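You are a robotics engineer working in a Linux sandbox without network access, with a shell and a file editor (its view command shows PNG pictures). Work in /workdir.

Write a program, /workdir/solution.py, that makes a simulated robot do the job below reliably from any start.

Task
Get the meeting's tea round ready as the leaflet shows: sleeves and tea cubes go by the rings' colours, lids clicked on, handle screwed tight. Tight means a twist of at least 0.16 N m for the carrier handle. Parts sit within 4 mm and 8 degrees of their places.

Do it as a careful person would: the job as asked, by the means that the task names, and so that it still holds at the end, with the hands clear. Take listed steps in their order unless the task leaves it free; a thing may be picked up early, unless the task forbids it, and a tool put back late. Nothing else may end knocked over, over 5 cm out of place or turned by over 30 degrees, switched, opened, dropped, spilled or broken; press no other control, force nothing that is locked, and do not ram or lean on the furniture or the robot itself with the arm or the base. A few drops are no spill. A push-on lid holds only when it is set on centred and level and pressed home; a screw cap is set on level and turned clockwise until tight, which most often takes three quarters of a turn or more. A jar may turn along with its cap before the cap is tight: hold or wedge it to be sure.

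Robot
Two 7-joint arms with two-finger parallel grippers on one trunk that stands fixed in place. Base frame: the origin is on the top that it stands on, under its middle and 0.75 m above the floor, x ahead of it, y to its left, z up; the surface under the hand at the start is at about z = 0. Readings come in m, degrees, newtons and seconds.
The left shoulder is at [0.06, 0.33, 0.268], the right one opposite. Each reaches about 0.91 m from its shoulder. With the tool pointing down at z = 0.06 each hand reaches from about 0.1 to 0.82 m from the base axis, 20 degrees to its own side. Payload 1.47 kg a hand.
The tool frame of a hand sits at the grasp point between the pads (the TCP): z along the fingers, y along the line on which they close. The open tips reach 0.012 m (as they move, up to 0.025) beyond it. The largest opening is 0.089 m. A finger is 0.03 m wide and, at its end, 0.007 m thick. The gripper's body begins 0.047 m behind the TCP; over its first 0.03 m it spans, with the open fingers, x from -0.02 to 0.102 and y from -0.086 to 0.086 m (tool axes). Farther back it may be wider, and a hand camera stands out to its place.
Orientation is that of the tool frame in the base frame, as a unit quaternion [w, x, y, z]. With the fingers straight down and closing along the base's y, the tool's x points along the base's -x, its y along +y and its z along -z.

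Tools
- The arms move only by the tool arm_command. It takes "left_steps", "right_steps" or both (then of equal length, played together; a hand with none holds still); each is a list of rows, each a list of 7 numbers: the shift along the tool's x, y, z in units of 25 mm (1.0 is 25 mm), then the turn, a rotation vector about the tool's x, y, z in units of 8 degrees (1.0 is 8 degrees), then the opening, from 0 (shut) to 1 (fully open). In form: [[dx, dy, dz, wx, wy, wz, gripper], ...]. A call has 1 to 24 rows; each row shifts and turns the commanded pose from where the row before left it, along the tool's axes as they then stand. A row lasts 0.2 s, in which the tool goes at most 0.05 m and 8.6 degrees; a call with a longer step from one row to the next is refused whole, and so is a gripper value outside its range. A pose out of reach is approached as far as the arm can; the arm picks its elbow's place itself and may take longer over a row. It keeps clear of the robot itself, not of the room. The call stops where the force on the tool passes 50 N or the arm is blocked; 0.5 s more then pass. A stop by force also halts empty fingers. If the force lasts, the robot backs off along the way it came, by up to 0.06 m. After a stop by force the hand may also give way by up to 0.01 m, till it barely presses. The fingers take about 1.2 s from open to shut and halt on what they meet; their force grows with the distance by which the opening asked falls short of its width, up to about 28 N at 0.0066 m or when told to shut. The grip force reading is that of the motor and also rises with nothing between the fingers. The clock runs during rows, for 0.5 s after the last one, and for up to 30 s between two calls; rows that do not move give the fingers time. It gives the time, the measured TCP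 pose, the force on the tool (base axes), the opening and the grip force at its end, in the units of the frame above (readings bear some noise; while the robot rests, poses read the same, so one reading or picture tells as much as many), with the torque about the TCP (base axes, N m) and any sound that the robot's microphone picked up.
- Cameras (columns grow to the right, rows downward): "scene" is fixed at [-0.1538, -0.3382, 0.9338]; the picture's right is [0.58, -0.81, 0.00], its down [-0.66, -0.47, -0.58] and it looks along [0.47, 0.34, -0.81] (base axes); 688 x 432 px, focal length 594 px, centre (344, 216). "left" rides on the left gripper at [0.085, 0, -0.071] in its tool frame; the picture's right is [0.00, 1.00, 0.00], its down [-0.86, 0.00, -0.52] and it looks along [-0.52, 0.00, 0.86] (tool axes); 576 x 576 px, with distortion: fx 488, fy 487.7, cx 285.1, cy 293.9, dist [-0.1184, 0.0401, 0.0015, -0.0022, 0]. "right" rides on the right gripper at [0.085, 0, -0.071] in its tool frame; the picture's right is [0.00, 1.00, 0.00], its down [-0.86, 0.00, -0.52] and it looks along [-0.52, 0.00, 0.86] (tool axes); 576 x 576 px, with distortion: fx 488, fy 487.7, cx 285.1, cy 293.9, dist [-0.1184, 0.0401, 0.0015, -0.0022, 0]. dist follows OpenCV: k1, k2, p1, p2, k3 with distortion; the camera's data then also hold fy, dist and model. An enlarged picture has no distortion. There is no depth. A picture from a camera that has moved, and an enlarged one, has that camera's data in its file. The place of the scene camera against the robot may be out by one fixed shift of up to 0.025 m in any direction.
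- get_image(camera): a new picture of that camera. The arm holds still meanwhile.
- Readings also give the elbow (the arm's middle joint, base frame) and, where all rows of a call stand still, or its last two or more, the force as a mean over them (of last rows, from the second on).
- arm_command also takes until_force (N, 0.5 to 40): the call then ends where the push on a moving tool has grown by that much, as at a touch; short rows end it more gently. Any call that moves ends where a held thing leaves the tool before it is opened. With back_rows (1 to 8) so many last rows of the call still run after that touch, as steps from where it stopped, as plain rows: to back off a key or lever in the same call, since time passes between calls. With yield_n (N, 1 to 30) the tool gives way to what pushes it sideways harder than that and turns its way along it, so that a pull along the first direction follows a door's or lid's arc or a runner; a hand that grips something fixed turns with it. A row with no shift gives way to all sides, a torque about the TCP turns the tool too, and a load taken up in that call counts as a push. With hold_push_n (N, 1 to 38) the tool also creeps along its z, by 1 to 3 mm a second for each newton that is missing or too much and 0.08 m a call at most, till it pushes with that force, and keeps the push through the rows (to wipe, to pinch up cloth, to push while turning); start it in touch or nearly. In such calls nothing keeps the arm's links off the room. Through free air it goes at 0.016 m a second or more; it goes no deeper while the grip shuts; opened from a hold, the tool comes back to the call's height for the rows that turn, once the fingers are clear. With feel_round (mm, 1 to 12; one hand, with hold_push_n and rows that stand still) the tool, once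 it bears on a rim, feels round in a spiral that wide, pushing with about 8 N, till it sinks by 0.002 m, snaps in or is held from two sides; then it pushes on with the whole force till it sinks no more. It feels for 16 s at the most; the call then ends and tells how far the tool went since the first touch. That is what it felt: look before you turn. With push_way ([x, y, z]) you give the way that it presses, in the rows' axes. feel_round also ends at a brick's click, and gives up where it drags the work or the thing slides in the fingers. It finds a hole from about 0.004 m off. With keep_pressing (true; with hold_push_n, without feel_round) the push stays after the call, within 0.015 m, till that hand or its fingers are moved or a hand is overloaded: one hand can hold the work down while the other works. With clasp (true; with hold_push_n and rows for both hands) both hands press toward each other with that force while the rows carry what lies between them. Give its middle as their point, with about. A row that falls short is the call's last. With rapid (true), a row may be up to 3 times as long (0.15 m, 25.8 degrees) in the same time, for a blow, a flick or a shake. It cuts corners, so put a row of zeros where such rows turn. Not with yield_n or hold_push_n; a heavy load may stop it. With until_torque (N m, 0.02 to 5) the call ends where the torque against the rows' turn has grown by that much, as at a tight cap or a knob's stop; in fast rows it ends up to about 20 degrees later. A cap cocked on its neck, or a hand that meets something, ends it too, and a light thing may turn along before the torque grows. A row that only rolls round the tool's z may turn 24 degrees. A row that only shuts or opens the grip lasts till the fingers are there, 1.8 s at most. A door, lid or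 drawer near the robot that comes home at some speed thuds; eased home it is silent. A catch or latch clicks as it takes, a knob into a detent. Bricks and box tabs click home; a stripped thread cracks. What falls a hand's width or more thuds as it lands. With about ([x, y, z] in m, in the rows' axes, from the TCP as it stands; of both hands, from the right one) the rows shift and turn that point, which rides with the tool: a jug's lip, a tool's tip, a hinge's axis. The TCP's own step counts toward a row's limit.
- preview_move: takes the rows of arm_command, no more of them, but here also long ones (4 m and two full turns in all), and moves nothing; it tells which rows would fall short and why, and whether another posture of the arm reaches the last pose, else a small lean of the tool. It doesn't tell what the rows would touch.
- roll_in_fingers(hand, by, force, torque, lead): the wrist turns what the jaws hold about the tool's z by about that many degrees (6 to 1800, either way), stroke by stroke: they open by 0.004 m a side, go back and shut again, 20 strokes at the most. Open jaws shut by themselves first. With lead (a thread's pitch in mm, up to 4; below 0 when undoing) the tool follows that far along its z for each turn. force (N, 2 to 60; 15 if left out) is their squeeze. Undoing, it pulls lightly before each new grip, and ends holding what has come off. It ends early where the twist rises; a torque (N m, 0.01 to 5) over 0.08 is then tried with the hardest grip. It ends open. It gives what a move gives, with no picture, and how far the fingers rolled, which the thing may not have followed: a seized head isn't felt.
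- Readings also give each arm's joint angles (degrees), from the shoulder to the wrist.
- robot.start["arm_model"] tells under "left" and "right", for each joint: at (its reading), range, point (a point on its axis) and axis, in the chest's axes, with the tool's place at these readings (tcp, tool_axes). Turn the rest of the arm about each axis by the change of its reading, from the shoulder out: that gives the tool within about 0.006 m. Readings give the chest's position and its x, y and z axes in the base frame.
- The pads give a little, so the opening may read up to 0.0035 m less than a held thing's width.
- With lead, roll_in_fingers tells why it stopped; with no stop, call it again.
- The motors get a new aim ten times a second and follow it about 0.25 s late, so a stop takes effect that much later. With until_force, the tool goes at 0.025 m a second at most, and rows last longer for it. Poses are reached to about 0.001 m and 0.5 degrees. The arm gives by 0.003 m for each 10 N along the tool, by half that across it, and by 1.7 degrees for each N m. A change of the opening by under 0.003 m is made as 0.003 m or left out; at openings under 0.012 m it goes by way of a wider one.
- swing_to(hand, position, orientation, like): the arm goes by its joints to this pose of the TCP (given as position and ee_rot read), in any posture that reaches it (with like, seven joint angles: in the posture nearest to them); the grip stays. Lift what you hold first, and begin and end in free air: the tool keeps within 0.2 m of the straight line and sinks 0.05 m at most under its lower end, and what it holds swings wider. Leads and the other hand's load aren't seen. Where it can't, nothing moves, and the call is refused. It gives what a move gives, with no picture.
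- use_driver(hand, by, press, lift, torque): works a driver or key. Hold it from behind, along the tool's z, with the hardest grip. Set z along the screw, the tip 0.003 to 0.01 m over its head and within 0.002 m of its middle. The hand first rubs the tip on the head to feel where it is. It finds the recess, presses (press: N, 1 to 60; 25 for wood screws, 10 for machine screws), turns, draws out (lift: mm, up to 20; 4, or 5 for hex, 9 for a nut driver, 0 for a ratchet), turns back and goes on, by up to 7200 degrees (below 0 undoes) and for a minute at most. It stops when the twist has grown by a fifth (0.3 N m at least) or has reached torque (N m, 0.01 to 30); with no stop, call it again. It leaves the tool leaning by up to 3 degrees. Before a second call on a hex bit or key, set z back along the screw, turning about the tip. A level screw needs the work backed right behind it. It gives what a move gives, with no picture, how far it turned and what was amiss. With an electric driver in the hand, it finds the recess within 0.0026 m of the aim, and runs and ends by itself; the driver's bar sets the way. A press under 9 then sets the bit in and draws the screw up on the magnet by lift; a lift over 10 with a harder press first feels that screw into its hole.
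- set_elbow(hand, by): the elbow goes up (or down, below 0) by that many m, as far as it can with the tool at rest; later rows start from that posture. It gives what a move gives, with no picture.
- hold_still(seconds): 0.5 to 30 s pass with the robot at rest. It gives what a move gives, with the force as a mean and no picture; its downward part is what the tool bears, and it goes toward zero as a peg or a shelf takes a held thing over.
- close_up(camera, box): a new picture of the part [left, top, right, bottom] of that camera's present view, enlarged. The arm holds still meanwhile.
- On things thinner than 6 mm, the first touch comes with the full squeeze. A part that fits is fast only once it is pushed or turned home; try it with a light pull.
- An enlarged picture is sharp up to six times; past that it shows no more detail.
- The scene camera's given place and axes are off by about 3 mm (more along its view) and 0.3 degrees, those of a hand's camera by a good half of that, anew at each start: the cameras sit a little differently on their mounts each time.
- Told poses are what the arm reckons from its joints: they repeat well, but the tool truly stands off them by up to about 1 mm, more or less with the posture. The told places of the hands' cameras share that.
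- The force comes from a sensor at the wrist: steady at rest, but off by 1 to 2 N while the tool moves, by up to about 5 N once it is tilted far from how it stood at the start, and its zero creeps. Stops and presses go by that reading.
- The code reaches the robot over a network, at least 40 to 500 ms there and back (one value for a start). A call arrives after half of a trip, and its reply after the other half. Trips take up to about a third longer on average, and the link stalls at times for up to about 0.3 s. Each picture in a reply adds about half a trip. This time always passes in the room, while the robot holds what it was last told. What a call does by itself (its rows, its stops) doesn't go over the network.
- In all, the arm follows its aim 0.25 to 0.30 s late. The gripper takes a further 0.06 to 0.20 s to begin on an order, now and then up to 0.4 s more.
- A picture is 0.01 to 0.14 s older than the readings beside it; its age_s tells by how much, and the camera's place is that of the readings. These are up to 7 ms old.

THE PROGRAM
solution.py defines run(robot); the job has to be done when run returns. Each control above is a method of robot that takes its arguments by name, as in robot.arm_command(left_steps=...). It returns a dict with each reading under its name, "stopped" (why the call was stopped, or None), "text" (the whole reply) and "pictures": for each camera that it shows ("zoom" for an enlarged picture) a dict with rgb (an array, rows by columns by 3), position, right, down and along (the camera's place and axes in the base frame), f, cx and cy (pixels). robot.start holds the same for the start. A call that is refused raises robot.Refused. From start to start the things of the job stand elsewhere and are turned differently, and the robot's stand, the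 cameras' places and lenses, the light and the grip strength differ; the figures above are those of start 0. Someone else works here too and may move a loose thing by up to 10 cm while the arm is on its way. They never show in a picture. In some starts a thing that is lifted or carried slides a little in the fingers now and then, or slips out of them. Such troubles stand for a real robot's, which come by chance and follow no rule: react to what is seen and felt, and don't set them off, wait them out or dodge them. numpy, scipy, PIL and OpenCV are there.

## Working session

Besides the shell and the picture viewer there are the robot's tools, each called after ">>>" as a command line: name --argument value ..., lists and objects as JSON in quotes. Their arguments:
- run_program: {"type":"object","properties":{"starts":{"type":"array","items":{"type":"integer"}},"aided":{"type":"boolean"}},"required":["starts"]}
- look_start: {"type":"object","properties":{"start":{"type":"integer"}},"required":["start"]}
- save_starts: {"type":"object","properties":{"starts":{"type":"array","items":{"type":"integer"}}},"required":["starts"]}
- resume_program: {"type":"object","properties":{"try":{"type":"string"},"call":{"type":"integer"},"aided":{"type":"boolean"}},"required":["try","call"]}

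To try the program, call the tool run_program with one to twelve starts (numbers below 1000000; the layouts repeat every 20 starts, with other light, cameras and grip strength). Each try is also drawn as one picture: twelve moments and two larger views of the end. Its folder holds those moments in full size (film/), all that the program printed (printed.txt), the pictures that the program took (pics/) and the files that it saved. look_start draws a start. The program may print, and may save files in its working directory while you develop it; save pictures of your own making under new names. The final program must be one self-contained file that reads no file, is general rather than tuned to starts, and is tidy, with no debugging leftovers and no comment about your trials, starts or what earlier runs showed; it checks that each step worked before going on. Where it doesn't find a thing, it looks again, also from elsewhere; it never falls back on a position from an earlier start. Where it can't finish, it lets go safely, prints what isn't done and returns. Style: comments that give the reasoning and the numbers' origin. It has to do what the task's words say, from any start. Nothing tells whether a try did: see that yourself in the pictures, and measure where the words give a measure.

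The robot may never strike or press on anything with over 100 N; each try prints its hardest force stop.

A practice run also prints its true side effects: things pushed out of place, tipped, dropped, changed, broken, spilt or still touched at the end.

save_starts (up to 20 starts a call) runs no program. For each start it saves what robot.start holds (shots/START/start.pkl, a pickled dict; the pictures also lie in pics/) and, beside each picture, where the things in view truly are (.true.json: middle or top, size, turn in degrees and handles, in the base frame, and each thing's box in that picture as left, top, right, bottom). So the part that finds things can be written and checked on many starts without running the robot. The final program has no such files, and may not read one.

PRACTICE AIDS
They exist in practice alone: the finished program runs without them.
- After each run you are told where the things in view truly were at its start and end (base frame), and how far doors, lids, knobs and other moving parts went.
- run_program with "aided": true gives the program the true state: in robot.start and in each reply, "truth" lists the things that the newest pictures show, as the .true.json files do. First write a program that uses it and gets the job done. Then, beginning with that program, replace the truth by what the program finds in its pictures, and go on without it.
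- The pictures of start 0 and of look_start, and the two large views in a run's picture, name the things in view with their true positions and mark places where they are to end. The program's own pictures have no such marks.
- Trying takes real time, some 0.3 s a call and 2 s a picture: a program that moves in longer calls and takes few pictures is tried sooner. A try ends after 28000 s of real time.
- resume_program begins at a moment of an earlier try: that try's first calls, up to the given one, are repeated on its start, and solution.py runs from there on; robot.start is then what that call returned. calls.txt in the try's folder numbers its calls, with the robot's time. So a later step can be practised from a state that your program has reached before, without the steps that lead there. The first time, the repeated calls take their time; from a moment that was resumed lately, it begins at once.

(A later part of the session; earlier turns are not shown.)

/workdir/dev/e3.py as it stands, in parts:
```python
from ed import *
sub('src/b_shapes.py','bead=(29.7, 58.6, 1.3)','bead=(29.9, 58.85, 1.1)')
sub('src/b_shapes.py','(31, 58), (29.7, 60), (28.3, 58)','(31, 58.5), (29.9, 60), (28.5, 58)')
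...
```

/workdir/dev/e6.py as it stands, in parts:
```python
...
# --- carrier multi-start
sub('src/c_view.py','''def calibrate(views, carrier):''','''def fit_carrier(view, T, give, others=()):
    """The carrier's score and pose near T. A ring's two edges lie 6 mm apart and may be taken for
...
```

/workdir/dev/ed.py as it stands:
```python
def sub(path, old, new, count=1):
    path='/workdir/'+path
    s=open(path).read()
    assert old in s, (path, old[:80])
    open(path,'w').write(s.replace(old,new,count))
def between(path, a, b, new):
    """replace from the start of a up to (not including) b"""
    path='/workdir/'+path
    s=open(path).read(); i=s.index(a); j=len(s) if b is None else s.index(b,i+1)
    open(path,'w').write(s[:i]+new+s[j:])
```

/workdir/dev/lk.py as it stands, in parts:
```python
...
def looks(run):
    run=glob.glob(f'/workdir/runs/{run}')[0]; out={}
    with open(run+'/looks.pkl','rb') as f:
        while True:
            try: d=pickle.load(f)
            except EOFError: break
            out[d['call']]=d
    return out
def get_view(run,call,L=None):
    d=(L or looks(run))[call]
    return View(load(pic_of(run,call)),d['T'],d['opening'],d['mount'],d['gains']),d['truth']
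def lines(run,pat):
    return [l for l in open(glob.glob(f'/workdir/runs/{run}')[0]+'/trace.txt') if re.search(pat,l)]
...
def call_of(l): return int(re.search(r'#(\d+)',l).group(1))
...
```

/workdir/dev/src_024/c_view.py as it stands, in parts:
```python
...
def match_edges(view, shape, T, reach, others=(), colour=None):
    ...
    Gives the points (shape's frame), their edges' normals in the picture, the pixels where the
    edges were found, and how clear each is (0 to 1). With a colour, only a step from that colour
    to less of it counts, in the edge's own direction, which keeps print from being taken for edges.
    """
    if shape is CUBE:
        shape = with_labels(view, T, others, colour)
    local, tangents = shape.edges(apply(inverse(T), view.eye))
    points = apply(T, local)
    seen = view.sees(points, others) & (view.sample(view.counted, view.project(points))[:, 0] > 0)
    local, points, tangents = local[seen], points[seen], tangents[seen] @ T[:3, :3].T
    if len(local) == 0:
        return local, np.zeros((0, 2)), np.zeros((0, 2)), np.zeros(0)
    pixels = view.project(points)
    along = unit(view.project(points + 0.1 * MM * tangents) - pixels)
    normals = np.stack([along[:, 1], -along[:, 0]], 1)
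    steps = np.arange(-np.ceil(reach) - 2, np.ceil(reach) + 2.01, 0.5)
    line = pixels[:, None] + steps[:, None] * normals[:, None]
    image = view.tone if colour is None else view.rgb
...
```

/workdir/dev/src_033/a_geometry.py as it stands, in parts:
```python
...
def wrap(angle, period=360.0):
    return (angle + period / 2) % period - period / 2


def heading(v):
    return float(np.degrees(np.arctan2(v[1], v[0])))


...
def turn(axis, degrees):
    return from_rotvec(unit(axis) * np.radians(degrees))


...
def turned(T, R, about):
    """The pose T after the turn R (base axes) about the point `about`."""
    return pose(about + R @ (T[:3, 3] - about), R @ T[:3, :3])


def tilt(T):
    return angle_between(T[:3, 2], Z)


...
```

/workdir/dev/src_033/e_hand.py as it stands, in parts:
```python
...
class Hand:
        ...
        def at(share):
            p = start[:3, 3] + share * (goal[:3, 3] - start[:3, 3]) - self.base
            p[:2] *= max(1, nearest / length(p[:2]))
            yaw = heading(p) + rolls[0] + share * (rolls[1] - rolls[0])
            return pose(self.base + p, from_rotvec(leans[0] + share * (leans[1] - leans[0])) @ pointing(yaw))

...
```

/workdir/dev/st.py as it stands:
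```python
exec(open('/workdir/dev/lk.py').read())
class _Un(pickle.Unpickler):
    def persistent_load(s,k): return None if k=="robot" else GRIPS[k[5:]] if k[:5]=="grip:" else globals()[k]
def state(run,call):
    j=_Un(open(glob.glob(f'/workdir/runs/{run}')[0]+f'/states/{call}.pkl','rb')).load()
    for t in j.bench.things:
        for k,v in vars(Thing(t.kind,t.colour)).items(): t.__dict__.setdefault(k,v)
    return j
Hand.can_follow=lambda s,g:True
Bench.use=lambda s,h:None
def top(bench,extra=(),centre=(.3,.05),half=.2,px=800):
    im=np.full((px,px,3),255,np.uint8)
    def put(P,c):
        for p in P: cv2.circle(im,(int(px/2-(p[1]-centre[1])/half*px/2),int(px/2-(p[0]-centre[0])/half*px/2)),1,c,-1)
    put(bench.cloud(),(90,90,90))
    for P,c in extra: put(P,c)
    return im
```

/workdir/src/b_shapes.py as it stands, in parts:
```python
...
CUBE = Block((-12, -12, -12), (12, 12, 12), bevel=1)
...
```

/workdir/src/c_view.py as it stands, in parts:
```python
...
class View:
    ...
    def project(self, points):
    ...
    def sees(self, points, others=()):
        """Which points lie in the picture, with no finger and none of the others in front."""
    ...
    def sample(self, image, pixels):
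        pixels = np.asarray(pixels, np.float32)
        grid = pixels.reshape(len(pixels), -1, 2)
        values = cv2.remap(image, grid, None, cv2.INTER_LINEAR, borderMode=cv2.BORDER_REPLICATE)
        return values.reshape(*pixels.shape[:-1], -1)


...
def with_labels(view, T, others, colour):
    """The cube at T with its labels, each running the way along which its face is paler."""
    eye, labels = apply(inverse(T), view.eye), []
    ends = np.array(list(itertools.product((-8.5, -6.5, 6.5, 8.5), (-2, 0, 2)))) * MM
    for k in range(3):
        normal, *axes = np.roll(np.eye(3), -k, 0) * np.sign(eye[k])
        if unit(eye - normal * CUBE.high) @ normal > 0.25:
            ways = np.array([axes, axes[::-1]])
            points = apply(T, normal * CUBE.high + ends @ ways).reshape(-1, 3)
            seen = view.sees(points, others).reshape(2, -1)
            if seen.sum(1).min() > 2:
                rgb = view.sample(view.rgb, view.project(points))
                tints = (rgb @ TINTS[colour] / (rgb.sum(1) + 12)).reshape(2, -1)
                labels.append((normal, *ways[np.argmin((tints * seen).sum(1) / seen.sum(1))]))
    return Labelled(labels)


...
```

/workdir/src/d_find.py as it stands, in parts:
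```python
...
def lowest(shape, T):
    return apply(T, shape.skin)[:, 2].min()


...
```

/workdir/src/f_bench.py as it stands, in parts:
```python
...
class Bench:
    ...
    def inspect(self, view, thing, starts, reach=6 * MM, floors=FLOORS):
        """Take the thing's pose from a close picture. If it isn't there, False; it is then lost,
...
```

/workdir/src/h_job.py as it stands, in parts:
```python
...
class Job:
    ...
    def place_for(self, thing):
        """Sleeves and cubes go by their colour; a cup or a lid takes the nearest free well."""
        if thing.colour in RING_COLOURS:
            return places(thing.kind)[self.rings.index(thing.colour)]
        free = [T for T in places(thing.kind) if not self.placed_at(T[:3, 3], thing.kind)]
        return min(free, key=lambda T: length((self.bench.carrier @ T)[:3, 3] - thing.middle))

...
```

```bash
cd /workdir; python3 dev/sum.py 033 | cut -c1-150
```

```text
== 033_start141 Stopped: the yellow cube would not go into its place (Unfinished).
Not in place: card, handle, yellow cube, lid, lid, lid, lid.
 453   inspect#266 green cube 0.97 @[429,147,35] t6 err[1.3,-0.1,4.1] tt0 yaw-1 
 471   inspect#278 green cube 0.95 @[431,147,35] t7 err[1.5,-0.7,4.1] tt0 yaw-1 
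 486   inspect#288 green cube 0.96 @[430,148,35] t7 err[1.5,-0.3,4.3] tt0 yaw-1 
 504   inspect#300 green cube 0.92 @[431,148,35] t9 err[0.6,-0.9,3.7] tt0 yaw-1 
 504   => green cube FAILED 1.06
 541   inspect#325 blue cube 0.99 @[332,54,36] t2 err[0.7,1.3,4.6] tt0 yaw1 
 558   inspect#336 blue cube 0.97 @[334,52,34] t2 err[1.2,0.4,3.4] tt0 yaw-0 
 594   inspect#360 blue cube 0.95 @[336,53,35] t3 err[1.0,0.7,3.6] tt0 yaw-1 
 594   => blue cube FAILED 0.93
 689   => red cube OK 0.79
 728   inspect#444 yellow cube 0.96 @[333,147,35] t5 err[0.5,-0.6,4.0] tt0 yaw0 
 746   inspect#456 yellow cube 0.97 @[334,149,34] t8 err[-0.7,0.2,3.2] tt0 yaw-1 
 765   inspect#468 yellow cube 1.00 @[336,147,36] t3 err[1.5,-0.9,4.9] tt0 yaw1 
 783   inspect#480 yellow cube 1.00 @[333,148,35] t5 err[0.5,-0.5,3.8] tt0 yaw0 
 783   => yellow cube FAILED 1.03
 786   inspect#483 green cube 0.97 @[430,148,35] t5 err[0.3,-1.2,3.9] tt0 yaw1 
 842   inspect#520 yellow cube 1.00 @[333,146,36] t8 err[0.3,-1.5,4.5] tt0 yaw1 
 860   inspect#532 yellow cube 0.99 @[336,148,35] t3 err[0.5,-0.5,4.4] tt0 yaw0 
 878   inspect#544 yellow cube 1.00 @[334,148,35] t7 err[0.0,-1.5,3.9] tt0 yaw0 
 897   inspect#557 yellow cube 0.91 @[334,148,34] t10 err[-1.0,0.2,3.1] tt0 yaw-1 
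 897   => adopt yellow cube FAILED
 901   inspect#560 blue cube 0.97 @[335,51,35] t7 err[-0.2,-1.1,3.6] tt0 yaw-0 
 956   inspect#598 yellow cube 1.00 @[335,147,35] t7 err[-0.4,-1.1,4.2] tt0 yaw0 
 974   inspect#610 yellow cube 0.99 @[336,147,35] t4 err[0.5,-0.6,4.0] tt0 yaw0 
 988   inspect#619 yellow cube 0.97 @[335,147,35] t7 err[0.4,-0.1,3.6] tt0 yaw0 
1006   inspect#631 yellow cube 1.00 @[335,147,35] t6 err[0.0,-0.7,4.1] tt0 yaw0 
1006   => adopt yellow cube FAILED
1009   inspect#634 yellow cube 1.00 @[335,146,36] t8 err[0.0,-1.6,4.9] tt0 yaw0 
1027   inspect#646 yellow cube 0.99 @[336,147,36] t4 err[0.2,-0.7,4.6] tt0 yaw1 
1045   inspect#658 yellow cube 1.00 @[335,147,35] t8 err[0.0,-1.0,3.7] tt0 yaw1 
1063   inspect#670 yellow cube 0.97 @[337,148,36] t4 err[0.8,-1.3,4.5] tt0 yaw0 
1063   => adopt yellow cube FAILED
1066   inspect#673 yellow cube 1.00 @[336,148,36] t7 err[0.2,-1.4,4.9] tt0 yaw1 
1084   inspect#685 yellow cube 1.00 @[335,148,35] t5 err[0.0,-0.6,4.2] tt0 yaw-0 
1102   inspect#697 yellow cube 0.96 @[335,148,35] t6 err[0.7,-0.6,3.7] tt0 yaw-0 
1120   inspect#709 yellow cube 1.00 @[336,147,35] t3 err[0.8,-0.9,4.4] tt0 yaw0 
1120   => adopt yellow cube FAILED
1159   inspect#736 yellow cube 1.00 @[337,146,35] t8 err[0.6,-1.8,3.8] tt0 yaw1 
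1178   inspect#748 yellow cube 1.00 @[334,148,35] t8 err[0.0,-1.2,3.7] tt0 yaw1 
1178   => adopt yellow cube FAILED
1180   inspect#751 yellow cube 1.00 @[334,148,35] t9 err[-0.0,-1.2,4.2] tt0 yaw0 
1217   inspect#775 yellow cube 1.00 @[336,147,35] t4 err[0.7,-0.7,4.3] tt0 yaw-0 
1235   => adopt yellow cube FAILED
1238   inspect#790 yellow cube 1.00 @[335,148,35] t10 err[-0.3,-0.2,3.5] tt0 yaw-1 
1274   inspect#814 yellow cube 0.99 @[336,148,34] t10 err[-0.5,0.7,3.4] tt0 yaw-0 
1292   inspect#826 yellow cube 1.00 @[336,147,35] t8 err[-0.4,-1.4,3.9] tt0 yaw1 
1292   => adopt yellow cube FAILED
1295   inspect#829 yellow cube 1.00 @[336,147,36] t8 err[-0.0,-1.3,4.7] tt0 yaw1 
1313   inspect#841 yellow cube 1.00 @[336,148,35] t5 err[0.7,-0.9,4.2] tt0 yaw0 
1331   inspect#853 yellow cube 1.00 @[335,148,35] t6 err[0.2,-0.4,3.8] tt0 yaw1 
1349   => adopt yellow cube FAILED
1352   inspect#868 yellow cube 1.00 @[336,147,35] t6 err[-0.1,-0.8,4.3] tt0 yaw1 
1370   inspect#879 yellow cube 1.00 @[336,147,35] t4 err[0.5,-1.0,4.3] tt0 yaw0 
1388   inspect#891 yellow cube 1.00 @[335,147,35] t6 err[-0.5,-0.5,3.7] tt0 yaw-0 
1406   inspect#903 yellow cube 1.00 @[336,147,36] t3 err[1.3,-0.6,4.8] tt0 yaw-0 
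1406   => adopt yellow cube FAILED
1406 Traceback (most recent call last):
1413 END real3064 cpu76 mem234
   placed 11 worst 0.79
== 033_start143 Stopped: the blue cube would not go into its place (Unfinished).
Not in place: card, handle, blue cube, lid, lid, lid, lid.
 452   => green cube OK 0.66
 525   inspect#361 blue cube 0.99 @[337,-47,35] t6 err[1.0,1.5,3.7] tt0 yaw-0 
 525   => blue cube FAILED 1.13
 529   inspect#365 red cube 0.91 @[198,145,19] t24 err[0.5,-3.7,-1.4] tt0 yaw-0 
 600   => red cube OK 0.75
 634   inspect#443 yellow cube 0.96 @[333,46,35] t5 err[-0.2,-0.3,3.5] tt0 yaw-0 
 650   inspect#455 yellow cube 0.95 @[334,47,34] t5 err[0.2,-0.6,3.5] tt0 yaw-0 
 665   inspect#467 yellow cube 0.94 @[333,47,34] t5 err[-0.5,-0.2,3.1] tt0 yaw0 
 681   => yellow cube OK 0.77
 685   inspect#482 blue cube 0.88 @[336,-48,36] t7 err[-0.2,0.5,4.5] tt0 yaw-0 
 733   => adopt blue cube FAILED
 776   => adopt blue cube FAILED
 823   => adopt blue cube FAILED
 868   => adopt blue cube FAILED
 870   inspect#628 blue cube 0.99 @[337,-48,35] t4 err[1.0,0.1,3.9] tt0 yaw0 
 915   => adopt blue cube FAILED
 917   inspect#665 blue cube 0.95 @[336,-47,35] t7 err[-0.1,-0.3,3.6] tt0 yaw-1 
 964   => adopt blue cube FAILED
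 967   inspect#704 blue cube 0.93 @[334,-48,34] t10 err[-0.7,0.4,3.4] tt0 yaw-1 
1014   => adopt blue cube FAILED
1017   inspect#743 blue cube 0.96 @[334,-46,34] t9 err[-0.6,0.6,3.5] tt0 yaw-1 
1031   inspect#754 blue cube 0.99 @[337,-48,36] t5 err[1.7,1.4,4.9] tt0 yaw1 
1063   inspect#778 blue cube 0.95 @[334,-47,34] t10 err[-0.9,0.6,3.1] tt0 yaw-0 
1063   => adopt blue cube FAILED
1065   inspect#781 blue cube 0.96 @[334,-48,35] t10 err[-0.8,0.1,3.9] tt0 yaw-0 
1113   => adopt blue cube FAILED
1113 Traceback (most recent call last):
1120 END real2241 cpu75 mem234
   placed 11 worst 0.77
== 033_start145 Stopped: the yellow cube would not go into its place (Unfinished).
Not in place: card, handle, yellow cube, lid, lid, lid, lid.
 347   load#234 cup 0.82 0.82 @[334,2,100] t1 err[-0.3,0.8,1.9] tt1 w 7.0 moved [1.1, -0.2, -2.4]
 522   inspect#359 yellow cube 1.00 @[336,96,34] t6 err[0.1,-1.3,3.4] tt0 yaw1 
 538   inspect#371 yellow cube 0.99 @[335,97,34] t7 err[-0.1,-2.0,3.3] tt0 yaw1 
 538   => yellow cube FAILED 0.87
 549   inspect#380 blue cube 0.96 @[275,-76,20] t0 err[-0.0,-2.9,-0.1] tt0 yaw-0 
 588   inspect#411 yellow cube 1.00 @[335,97,35] t0 err[-0.1,-2.3,4.4] tt0 yaw-0 
 603   inspect#423 yellow cube 1.00 @[335,97,35] t0 err[-0.3,-1.8,4.0] tt0 yaw-0 
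 620   inspect#435 yellow cube 1.00 @[333,97,35] t1 err[0.4,-1.2,4.0] tt0 yaw-0 
 636   inspect#447 yellow cube 1.00 @[334,96,35] t1 err[-0.0,-1.7,3.9] tt0 yaw-1 
 636   => adopt yellow cube FAILED
 638   inspect#450 yellow cube 1.00 @[334,96,35] t1 err[-0.2,-1.7,4.4] tt0 yaw-1 
 653   inspect#462 yellow cube 1.00 @[334,96,35] t1 err[0.4,-1.9,4.0] tt0 yaw-0 
 668   inspect#474 yellow cube 1.00 @[334,97,35] t1 err[0.3,-0.9,3.9] tt0 yaw-1 
 681   inspect#484 yellow cube 1.00 @[334,97,35] t1 err[-0.0,-1.1,3.8] tt0 yaw-0 
 681   => adopt yellow cube FAILED
 683   inspect#487 yellow cube 0.98 @[334,97,35] t2 err[-0.1,-1.2,4.3] tt0 yaw0 
 699   inspect#499 yellow cube 1.00 @[335,96,35] t0 err[0.5,-1.6,4.3] tt0 yaw-1 
 710   inspect#508 yellow cube 1.00 @[334,96,35] t1 err[0.5,-1.7,3.9] tt0 yaw-0 
 725   inspect#520 yellow cube 1.00 @[333,97,35] t0 err[0.2,-2.4,4.5] tt0 yaw-0 
 725   => adopt yellow cube FAILED
 727   inspect#523 yellow cube 0.99 @[333,97,36] t0 err[0.3,-2.4,4.7] tt0 yaw-1 
 742   inspect#535 yellow cube 0.99 @[333,97,35] t2 err[-0.3,-2.2,4.1] tt0 yaw0 
 759   inspect#547 yellow cube 1.00 @[333,96,35] t1 err[0.1,-1.6,4.4] tt0 yaw-0 
 774   inspect#559 yellow cube 0.99 @[333,97,35] t2 err[-0.5,-2.0,3.9] tt0 yaw-1 
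 774   => adopt yellow cube FAILED
 776   inspect#562 yellow cube 0.99 @[334,97,36] t1 err[-0.3,-2.4,4.7] tt0 yaw-0 
 792   inspect#574 yellow cube 0.97 @[334,98,35] t2 err[0.0,-1.9,3.8] tt0 yaw0 
 807   inspect#586 yellow cube 0.95 @[334,97,35] t2 err[0.0,-1.5,3.7] tt0 yaw0 
 822   inspect#598 yellow cube 0.99 @[334,97,35] t2 err[-0.3,-1.5,4.2] tt0 yaw-0 
 822   => adopt yellow cube FAILED
 824   inspect#601 yellow cube 0.95 @[334,97,35] t2 err[-0.3,-1.4,4.5] tt0 yaw-0 
 840   inspect#613 yellow cube 1.00 @[334,96,35] t1 err[-0.1,-1.5,4.2] tt0 yaw-0 
 855   inspect#625 yellow cube 0.97 @[334,98,35] t3 err[-0.3,-1.4,3.8] tt0 yaw-0 
 871   inspect#637 yellow cube 0.97 @[333,97,34] t4 err[-0.6,-0.8,3.4] tt0 yaw-0 
 871   => adopt yellow cube FAILED
 873   inspect#640 yellow cube 0.99 @[334,97,35] t3 err[-0.3,-1.0,4.3] tt0 yaw-0 
 888   inspect#652 yellow cube 0.99 @[334,97,35] t3 err[-0.7,-1.4,3.6] tt0 yaw-0 
 903   inspect#664 yellow cube 0.99 @[334,96,35] t2 err[-0.6,-1.7,3.7] tt0 yaw-0 
 916   inspect#674 yellow cube 1.00 @[335,96,35] t1 err[-0.2,-2.1,4.2] tt0 yaw-0 
 916   => adopt yellow cube FAILED
 918   inspect#677 yellow cube 0.99 @[335,96,35] t1 err[-0.2,-2.0,4.5] tt0 yaw-0 
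 934   inspect#689 yellow cube 1.00 @[335,97,35] t1 err[-0.4,-1.4,3.6] tt0 yaw-1 
 945   inspect#698 yellow cube 1.00 @[335,96,35] t1 err[-0.3,-1.5,4.0] tt0 yaw-0 
 959   inspect#709 yellow cube 1.00 @[334,97,35] t1 err[-0.4,-1.7,3.7] tt0 yaw-0 
 959   => adopt yellow cube FAILED
 961   inspect#712 yellow cube 0.99 @[334,97,35] t1 err[-0.2,-1.9,4.4] tt0 yaw-0 
 977   inspect#724 yellow cube 1.00 @[334,97,35] t1 err[0.0,-1.7,4.2] tt0 yaw-0 
 992   inspect#736 yellow cube 1.00 @[333,97,35] t2 err[-0.7,-1.4,3.8] tt0 yaw-0 
1007   inspect#748 yellow cube 1.00 @[335,97,35] t2 err[-0.4,-1.8,3.9] tt0 yaw0 
1007   => adopt yellow cube FAILED
1007 Traceback (most recent call last):
1014 END real1964 cpu71 mem237
   placed 11 worst 0.36
== 033_start146 Stopped: the yellow cube would not go into its place (Unfinished).
Not in place: card, handle, yellow cube, lid, lid, lid, lid.
 198   inspect#131 blue sleeve 0.29 @[404,159,24] t2 err[92.2,-12.2,2.2] tt0 LOST
 198 search#131 cpu0 found [] missing ['blue sleeve']
 201   take FAILED blue sleeve
 208 search#138 cpu0 found ['blue sleeve@[311,172,22] t0 err[-0.5,0.8,-0.0] tt0'] missing []
 448   => green cube FAILED 0.99
 479   inspect#346 blue cube 0.97 @[285,-47,35] t4 err[-1.5,0.9,3.6] tt0 yaw-1 
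 524   load#382 red cube 1.0 1.0 @[380,-49,93] t0 err[0.0,-0.1,-1.2] tt0 yaw-0 w 24.1 moved [-1.9, -0.1, 3.7]
 537   inspect#392 red cube 0.97 @[379,-48,34] t4 err[-0.0,0.6,3.5] tt0 yaw0 
 552   inspect#404 red cube 0.97 @[380,-48,35] t5 err[0.1,-0.3,3.6] tt0 yaw-1 
 566   inspect#416 red cube 0.96 @[380,-48,35] t4 err[0.0,0.1,3.7] tt0 yaw0 
 581   inspect#428 red cube 0.95 @[380,-47,35] t4 err[0.0,0.6,3.5] tt0 yaw-0 
 581   => red cube FAILED 0.88
 619   inspect#454 yellow cube 1.00 @[282,51,35] t3 err[-0.2,-0.4,3.8] tt0 yaw0 
 647   inspect#476 yellow cube 0.99 @[286,47,35] t2 err[-0.3,-0.1,3.7] tt0 yaw-0 
 662   inspect#488 yellow cube 1.00 @[284,48,35] t3 err[0.5,-0.1,4.3] tt0 yaw0 
 662   => yellow cube FAILED 1.09
 712   inspect#530 yellow cube 0.97 @[284,48,36] t3 err[-0.0,0.1,4.7] tt0 yaw0 
 727   inspect#542 yellow cube 0.97 @[284,47,35] t3 err[-0.7,0.4,4.1] tt0 yaw0 
 757   inspect#566 yellow cube 1.00 @[285,46,35] t1 err[-0.5,-0.5,3.9] tt0 yaw-1 
 757   => adopt yellow cube FAILED
 763   inspect#572 yellow cube 0.99 @[284,47,35] t3 err[-0.5,-0.3,4.2] tt0 yaw-1 
 794   inspect#596 yellow cube 1.00 @[284,47,35] t2 err[-0.7,-0.1,3.7] tt0 yaw-0 
 808   => adopt yellow cube FAILED
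 821   inspect#619 yellow cube 0.99 @[285,48,34] t3 err[-1.0,0.6,3.1] tt0 yaw1 
 836   inspect#631 yellow cube 0.99 @[284,47,34] t3 err[-0.7,0.2,3.4] tt0 yaw-0 
 851   => adopt yellow cube FAILED
 868   inspect#658 yellow cube 1.00 @[285,47,35] t2 err[0.3,-0.0,3.8] tt0 yaw0 
 883   inspect#670 yellow cube 1.00 @[284,48,35] t2 err[-0.2,0.2,4.2] tt0 yaw0 
 898   inspect#682 yellow cube 1.00 @[284,48,35] t3 err[-0.0,0.6,3.8] tt0 yaw-0 
 898   => adopt yellow cube FAILED
 900   inspect#685 yellow cube 0.98 @[284,47,36] t2 err[-0.0,0.3,4.8] tt0 yaw0 
 915   inspect#697 yellow cube 0.99 @[283,47,35] t3 err[-0.9,0.4,3.9] tt0 yaw0 
 930   inspect#709 yellow cube 1.00 @[284,48,35] t2 err[-0.5,-0.3,4.0] tt0 yaw0 
 945   inspect#721 yellow cube 1.00 @[284,48,35] t2 err[-0.1,0.3,3.8] tt0 yaw0 
 945   => adopt yellow cube FAILED
 977   inspect#748 yellow cube 0.99 @[286,46,35] t2 err[-0.3,-0.6,4.1] tt0 yaw0 
 988   inspect#757 yellow cube 1.00 @[284,48,35] t2 err[-0.5,-0.3,4.3] tt0 yaw0 
 988   => adopt yellow cube FAILED
 990   inspect#760 yellow cube 0.99 @[283,48,35] t4 err[-1.2,-0.0,3.8] tt0 yaw1 
1035   inspect#796 yellow cube 1.00 @[286,47,35] t2 err[-0.0,-0.2,4.1] tt0 yaw0 
1035   => adopt yellow cube FAILED
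1037   inspect#799 yellow cube 1.00 @[286,47,36] t2 err[-0.1,-0.3,4.7] tt0 yaw0 
1083   inspect#835 yellow cube 0.97 @[285,47,35] t2 err[0.1,0.2,4.1] tt0 yaw-0 
1083   => adopt yellow cube FAILED
1100   inspect#850 yellow cube 1.00 @[285,47,35] t2 err[0.0,-0.0,3.6] tt0 yaw1 
1130   inspect#874 yellow cube 1.00 @[285,46,35] t2 err[0.2,0.1,4.0] tt0 yaw-0 
1130   => adopt yellow cube FAILED
1130 Traceback (most recent call last):
1138 END real2498 cpu77 mem239
   placed 11 worst 0.28
== 033_start147 The tea round is ready.
 512   inspect#295 green cube 0.96 @[430,97,34] t4 err[-0.1,-0.3,3.2] tt0 yaw-1 
 532   inspect#307 green cube 0.99 @[431,98,35] t5 err[0.6,-0.0,3.6] tt0 yaw-1 
 551   inspect#319 green cube 1.00 @[430,100,36] t5 err[-1.2,2.1,5.2] tt0 yaw-1 
 567   inspect#329 green cube 0.97 @[431,97,35] t3 err[0.3,-0.1,3.7] tt0 yaw-1 
 567   => green cube FAILED 1.02
 671   inspect#393 red cube 0.96 @[284,245,21] t23 err[-2.2,2.3,0.8] tt0 yaw-1 
 742   take FAILED yellow cube
 825   inspect#486 yellow cube 1.00 @[334,98,34] t4 err[-0.6,0.2,3.1] tt0 yaw0 
 844   => yellow cube OK 0.75
 861   inspect#508 lid 0.28 @[513,418,17] t0 LOST
 861 search#508 cpu0 found ['lid@[565,400,8] t0 err[0.1,0.1,-0.7] tt0 yaw-144'] missing []
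 867   take FAILED lid
 994    #587  | the held thing left the tool heard=thud [341.2, -139.2, 122.9] w 44.9 F [0.0, 0.8, -0.4] M 0.01
1007 search#596 cpu16 found ['lid@[341,-172,16] t0'] missing []
1165   load#680 card 1.0 1.0 @[282,52,80] t9 err[0.1,1.9,0.5] tt3 yaw-0 w 4.1 moved [-2.3, -0.2, 1.0]
1182   => card OK 0.68
1370 END real3533 cpu81 mem420
   placed 18 worst 0.75
== 033_start152 The tea round is ready.
 583   inspect#368 yellow cube 1.00 @[335,97,34] t4 err[0.1,-1.1,3.3] tt0 yaw1 
 583   => yellow cube FAILED 0.87
 672   inspect#429 yellow cube 1.00 @[335,97,34] t5 err[-0.2,-0.8,3.4] tt0 yaw0 
 724   => adopt yellow cube FAILED
 779   => adopt yellow cube FAILED
1028   inspect#672 card 1.00 @[222,102,33] t7 err[0.1,1.6,1.7] tt0 yaw-0 
1038   inspect#680 card 0.83 @[222,103,36] t17 err[-0.2,3.3,5.1] tt0 yaw-1 
1045   load#686 card 0.85 0.97 @[282,47,76] t20 err[-0.6,2.1,0.4] tt17 yaw0 w 4.0 moved [-10.8, -0.3, 4.5]
1074    #694  hold_push_n=8 feel_round=3 |  the right tool went since the first touch=[0.0006, 0.0016, -0.0006] [283.6, 40.8, 93.4] w 4.3 F [-9.1, -1.
1079   => card FAILED 0.81
1089   inspect#707 card 0.97 @[283,54,61] t4 err[-0.3,3.1,1.9] tt3 yaw0 
1096   load#713 card 1.0 1.0 @[281,51,79] t7 err[0.1,2.2,0.2] tt1 yaw0 w 4.0 moved [-3.0, -0.1, 1.7]
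1110   => card OK 0.72
1277 END real3314 cpu74 mem237
   placed 18 worst 0.72
== 033_start155 Stopped: the yellow cube would not go into its place (Unfinished).
Not in place: card, handle, yellow cube, lid, lid, lid, lid.
 183   inspect#111 green sleeve 0.31 @[298,274,22] t0 err[84.7,-10.5,-0.0] tt0 LOST
 183 search#111 cpu0 found [] missing ['green sleeve']
 185   take FAILED green sleeve
 192 search#118 cpu0 found ['green sleeve@[213,283,22] t0 err[0.2,-0.5,-0.0] tt0'] missing []
 462   inspect#319 yellow cube 0.99 @[285,146,34] t8 err[-0.0,-1.0,3.5] tt0 yaw1 
 489   => yellow cube FAILED 1.07
 564   => green cube FAILED 1.01
 614   inspect#439 yellow cube 0.98 @[286,145,36] t1 err[-0.3,-1.7,5.5] tt0 yaw-0 
 630   inspect#451 yellow cube 1.00 @[285,148,36] t1 err[0.1,-1.2,4.6] tt0 yaw0 
 645   inspect#463 yellow cube 0.99 @[285,147,36] t2 err[0.0,-0.9,4.6] tt0 yaw0 
 660   inspect#475 yellow cube 1.00 @[285,146,36] t1 err[0.6,-0.7,4.9] tt0 yaw0 
 660   => adopt yellow cube FAILED
 663   inspect#478 yellow cube 0.98 @[285,146,36] t1 err[0.6,-0.6,5.3] tt0 yaw-0 
 678   inspect#490 yellow cube 0.98 @[284,147,35] t2 err[0.4,-1.1,4.4] tt0 yaw0 
 693   inspect#502 yellow cube 0.99 @[284,147,36] t1 err[0.1,-1.4,4.9] tt0 yaw-0 
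 707   inspect#513 yellow cube 0.99 @[284,148,36] t1 err[0.4,-1.3,5.0] tt0 yaw0 
 707   => adopt yellow cube FAILED
 709   inspect#516 yellow cube 0.98 @[284,148,36] t1 err[0.5,-1.4,5.5] tt0 yaw0 
 724   inspect#528 yellow cube 0.97 @[284,147,35] t2 err[-0.1,-1.4,4.3] tt0 yaw-0 
 739   inspect#540 yellow cube 1.00 @[284,146,35] t2 err[0.0,-0.6,4.3] tt0 yaw-0 
 754   inspect#552 yellow cube 1.00 @[284,146,35] t2 err[-0.3,-1.1,4.5] tt0 yaw-0 
 754   => adopt yellow cube FAILED
 757   inspect#555 yellow cube 1.00 @[284,146,36] t1 err[-0.0,-1.2,5.2] tt0 yaw-0 
 772   inspect#567 yellow cube 1.00 @[284,146,36] t1 err[-0.0,-1.4,5.0] tt0 yaw-0 
 787   inspect#579 yellow cube 1.00 @[284,148,35] t2 err[0.3,-1.5,4.3] tt0 yaw-0 
 802   inspect#591 yellow cube 1.00 @[284,146,35] t2 err[-0.6,-0.6,4.2] tt0 yaw-0 
 802   => adopt yellow cube FAILED
 804   inspect#594 yellow cube 0.99 @[284,147,34] t8 err[-1.3,0.4,3.4] tt0 yaw1 
 820   inspect#606 yellow cube 1.00 @[285,146,35] t2 err[-0.3,-0.8,4.3] tt0 yaw-0 
 835   inspect#618 yellow cube 1.00 @[285,147,35] t2 err[-0.1,-0.7,4.5] tt0 yaw-0 
 850   inspect#630 yellow cube 0.99 @[284,147,36] t2 err[-0.1,-1.1,4.5] tt0 yaw-0 
 850   => adopt yellow cube FAILED
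 852   inspect#633 yellow cube 0.99 @[284,147,36] t1 err[0.1,-1.3,5.4] tt0 yaw-0 
 867   inspect#645 yellow cube 0.99 @[285,148,35] t2 err[-0.4,-1.5,4.5] tt0 yaw0 
 883   inspect#657 yellow cube 1.00 @[285,147,35] t2 err[-0.4,-0.9,4.5] tt0 yaw-0 
 898   inspect#669 yellow cube 1.00 @[285,147,35] t1 err[0.1,-1.3,4.5] tt0 yaw0 
 898   => adopt yellow cube FAILED
 900   inspect#672 yellow cube 0.98 @[285,147,37] t1 err[0.0,-1.4,5.7] tt0 yaw0 
 913   inspect#682 yellow cube 1.00 @[284,147,36] t1 err[0.3,-1.4,4.9] tt0 yaw-0 
 928   inspect#694 yellow cube 0.99 @[284,147,36] t1 err[0.2,-1.0,4.9] tt0 yaw0 
 943   inspect#706 yellow cube 0.99 @[284,147,35] t3 err[0.2,-1.1,4.4] tt0 yaw-0 
 943   => adopt yellow cube FAILED
 945   inspect#709 yellow cube 0.98 @[284,146,36] t1 err[0.4,-1.6,5.4] tt0 yaw-0 
 960   inspect#721 yellow cube 0.99 @[286,148,35] t2 err[-0.5,-0.3,4.1] tt0 yaw-0 
 976   inspect#733 yellow cube 0.99 @[284,147,35] t2 err[0.3,-0.5,4.4] tt0 yaw-0 
 991   inspect#745 yellow cube 1.00 @[284,147,36] t1 err[0.2,-1.2,4.9] tt0 yaw0 
 991   => adopt yellow cube FAILED
 993   inspect#748 yellow cube 0.98 @[284,147,36] t1 err[0.2,-1.2,5.4] tt0 yaw0 
1008   inspect#760 yellow cube 1.00 @[284,148,36] t2 err[0.6,-0.9,4.6] tt0 yaw0 
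1023   inspect#772 yellow cube 0.99 @[284,147,36] t2 err[0.4,-1.2,4.9] tt0 yaw0 
1035   inspect#781 yellow cube 0.96 @[285,148,36] t1 err[0.6,-1.1,4.7] tt0 yaw0 
1035   => adopt yellow cube FAILED
1035 Traceback (most recent call last):
1042 END real2159 cpu65 mem235
   placed 11 worst 0.38
== 033_start159 Stopped: the yellow cube would not go into its place (Unfinished).
Not in place: card, handle, yellow cube, lid, lid, lid, lid.
 126   inspect#68 red sleeve 0.28 @[453,-114,22] t0 err[50.7,-3.9,-0.0] tt0 LOST
 126 search#68 cpu0 found ['red sleeve@[402,-110,22] t0 err[-0.3,-0.4,-0.0] tt0'] missing []
 126   take FAILED red sleeve
 481   => green cube OK 0.70
 560   => blue cube FAILED 1.08
 644   inspect#432 yellow cube 1.00 @[335,101,34] t10 err[-0.8,-0.2,3.2] tt90 yaw-1 
 658   inspect#442 yellow cube 0.99 @[335,99,34] t11 err[-1.5,0.6,3.3] tt90 yaw-1 
 674   inspect#454 yellow cube 0.99 @[335,98,35] t11 err[-1.5,0.3,3.6] tt90 yaw-0 
 691   inspect#466 yellow cube 1.00 @[337,98,34] t8 err[-1.3,-0.5,3.1] tt90 yaw-1 
 691   => yellow cube FAILED 1.05
 693   inspect#469 yellow cube 1.00 @[337,97,35] t8 err[-1.2,-0.6,3.5] tt90 yaw-1 
 722   inspect#489 yellow cube 1.00 @[336,99,34] t11 err[-1.2,0.9,3.2] tt90 yaw-0 
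 739   => adopt yellow cube FAILED
 786   => adopt blue cube FAILED
 789   inspect#539 yellow cube 1.00 @[337,98,34] t8 err[-1.2,-0.3,3.3] tt90 yaw-0 
 839   => adopt yellow cube FAILED
 842   inspect#578 blue cube 0.96 @[334,2,33] t11 err[-2.3,-0.0,2.0] tt0 yaw-1 
 891   => adopt blue cube FAILED
 894   inspect#616 yellow cube 1.00 @[335,97,34] t10 err[-1.8,-0.5,3.2] tt90 yaw-1 
 910   inspect#628 yellow cube 0.99 @[336,98,35] t10 err[-1.5,-0.2,3.6] tt90 yaw-0 
 927   inspect#640 yellow cube 0.98 @[334,98,34] t11 err[-1.9,-0.3,3.4] tt90 yaw-0 
 944   inspect#652 yellow cube 0.99 @[335,98,35] t12 err[-1.9,0.1,3.6] tt90 yaw-0 
 944   => adopt yellow cube FAILED
 992   => adopt blue cube FAILED
 995   inspect#691 yellow cube 1.00 @[335,98,35] t12 err[-1.7,0.1,4.3] tt90 yaw-1 
1012   inspect#703 yellow cube 1.00 @[335,97,34] t9 err[-1.2,0.2,3.2] tt90 yaw-1 
1027   inspect#714 yellow cube 1.00 @[335,98,35] t12 err[-1.2,0.5,3.8] tt90 yaw-1 
1039   inspect#723 yellow cube 0.99 @[336,97,35] t5 err[0.2,-1.2,4.1] tt90 yaw0 
1039   => adopt yellow cube FAILED
1092   => adopt blue cube FAILED
1095   inspect#765 yellow cube 0.97 @[335,96,34] t10 err[-1.0,-1.7,3.4] tt90 yaw1 
1112   inspect#777 yellow cube 0.96 @[335,99,35] t11 err[-1.7,0.5,3.6] tt90 yaw-0 
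1128   inspect#789 yellow cube 0.96 @[335,98,34] t11 err[-1.7,0.2,3.3] tt90 yaw-0 
1145   inspect#801 yellow cube 1.00 @[335,97,34] t10 err[-0.7,0.3,3.3] tt90 yaw-1 
1145   => adopt yellow cube FAILED
1197   => adopt blue cube FAILED
1200   inspect#843 yellow cube 1.00 @[335,97,35] t10 err[-0.8,0.1,3.9] tt90 yaw-1 
1217   inspect#855 yellow cube 1.00 @[335,97,34] t9 err[-1.7,0.4,3.3] tt90 yaw-1 
1251   inspect#879 yellow cube 1.00 @[335,98,34] t11 err[-1.5,0.2,3.4] tt90 yaw-0 
1251   => adopt yellow cube FAILED
1307   => adopt blue cube FAILED
1310   inspect#923 yellow cube 1.00 @[336,98,35] t11 err[-1.3,0.1,4.1] tt90 yaw-0 
1327   inspect#935 yellow cube 0.98 @[335,98,35] t11 err[-1.7,0.3,3.5] tt90 yaw-1 
1344   inspect#947 yellow cube 0.99 @[335,98,34] t11 err[-1.6,1.0,3.5] tt90 yaw-1 
1361   inspect#959 yellow cube 0.97 @[335,98,34] t11 err[-1.6,0.8,3.2] tt90 yaw-1 
1361   => adopt yellow cube FAILED
1408   inspect#994 yellow cube 1.00 @[336,98,35] t11 err[-1.3,0.5,4.0] tt90 yaw-1 
1424   inspect#1006 yellow cube 1.00 @[335,98,35] t10 err[-1.5,1.0,3.7] tt90 yaw-1 
1441   inspect#1018 yellow cube 0.96 @[335,98,34] t12 err[-1.3,1.0,3.2] tt90 yaw-1 
1457   inspect#1030 yellow cube 1.00 @[335,97,34] t9 err[-0.7,0.4,3.2] tt90 yaw-1 
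1457   => adopt yellow cube FAILED
1460   inspect#1033 yellow cube 1.00 @[336,97,35] t9 err[-0.4,0.4,4.0] tt90 yaw-1 
1477   inspect#1045 yellow cube 1.00 @[335,97,34] t10 err[-1.1,0.5,3.1] tt90 yaw-1 
1493   inspect#1057 yellow cube 0.96 @[335,98,34] t10 err[-1.6,0.1,3.3] tt90 yaw-1 
1510   inspect#1069 yellow cube 1.00 @[336,98,34] t9 err[-0.8,0.9,3.3] tt90 yaw-1 
1510   => adopt yellow cube FAILED
1510 Traceback (most recent call last):
1517 END real3167 cpu91 mem238
   placed 11 worst 0.7
```

```bash
cd /workdir && python3 - <<'EOF'
exec(open('dev/ed.py').read())
import shutil
shutil.copy('dev/src_029/c_view.py','src/c_view.py'); shutil.copy('dev/src_029/b_shapes.py','src/b_shapes.py')
sub('src/c_view.py','''    seen = view.sees(points, others) & (view.sample(view.counted, view.project(points))[:, 0] > 0)
''','''    seen = view.sees(points, others)
    if seen.any():
        seen &= view.sample(view.counted, view.project(points))[:, 0] > 0
''')
EOF
diff -r src dev/src_029 | grep -c '^[<>]'
cat > /tmp/t4.py <<'EOF'
exec(open('/workdir/dev/st.py').read())
import sys
def incup():
    for run in sorted(glob.glob('/workdir/runs/033*')):
        run=run.split('/')[-1]; L=looks(run); S=sorted(int(f[:-4]) for f in os.listdir('/workdir/runs/'+run+'/states') if f[0]!='f')
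        seen={}
        for l in lines(run,r'inspect#\d+ \w+ cube'):
            c=call_of(l); col=l.split()[2]
            if at(l)[2]<.028 or seen.get(col,0)>=5: continue
            seen[col]=seen.get(col,0)+1
            j=state(run,max(s for s in S if s<c)); v,tr=get_view(run,c,L)
            u=[u for u in tr if col in u['name'] and 'cube' in u['name']]
            if not u: continue
            t=[t for t in j.bench.things if t.name==col+' cube'][0]; t.lost=False
            for o in j.bench.things:
                if o.kind=='cube' and o is not t: o.lost=True
            goal=j.bench.carrier@j.place_for(t); t.T=goal
            yield run,c,j,t,v,u[0],goal
if __name__=='__main__':
  R={}
  for run,c,j,t,v,u,goal in incup():
    starts=[turned(t.T,turn(Z,a),t.middle) for a in (0,-22,22,45)]
    ok=j.bench.inspect(v,t,starts,floors=[lowest(CUBE,goal)])
    e=(t.middle-u['centre'])*1000; R.setdefault(run,[]).append([np.hypot(*e[:2]),e[2],tilt(t.T),abs(wrap(heading(t.T[:3,0])-u['yaw'],90)),not ok])
  for run,E in R.items():
    E=np.array(E); print(run,len(E),'max xy %.1f z %.1f tilt %.0f yaw %.0f lost %d'%tuple(np.abs(E).max(0)),'not square',(E[:,2]>.5).sum())
EOF
python3 /tmp/t4.py
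```

```text
55
033_start141 19 max xy 1.7 z 0.0 tilt 0 yaw 1 lost 0 not square 0
033_start143 17 max xy 1.4 z 0.0 tilt 0 yaw 1 lost 0 not square 0
033_start145 10 max xy 1.7 z 0.0 tilt 0 yaw 1 lost 0 not square 0
033_start146 18 max xy 1.1 z 0.0 tilt 0 yaw 1 lost 0 not square 0
033_start147 15 max xy 0.9 z 0.0 tilt 0 yaw 1 lost 0 not square 0
033_start152 12 max xy 1.1 z 0.0 tilt 0 yaw 0 lost 0 not square 0
033_start155 13 max xy 1.1 z 0.0 tilt 0 yaw 1 lost 0 not square 0
033_start159 16 max xy 1.0 z 0.0 tilt 0 yaw 1 lost 0 not square 0
```

```bash
cd /workdir; cat dev/build.sh; ls; ls src; wc -l src/*
```

```text
#!/bin/bash
# dev/build.sh [extra files...]  -> solution.py
cd /workdir; cat src/[a-z]_*.py "$@" > solution.py; python3 -c "import ast;ast.parse(open('/workdir/solution.py').read())"; wc -l solution.py
dev
pics
runs
shots
solution.py
src
start0
a_geometry.py
b_shapes.py
c_view.py
d_find.py
e_hand.py
f_bench.py
g_plan.py
h_job.py
    98 src/a_geometry.py
   207 src/b_shapes.py
   224 src/c_view.py
   423 src/d_find.py
   205 src/e_hand.py
   274 src/f_bench.py
   206 src/g_plan.py
   477 src/h_job.py
  2114 total
```

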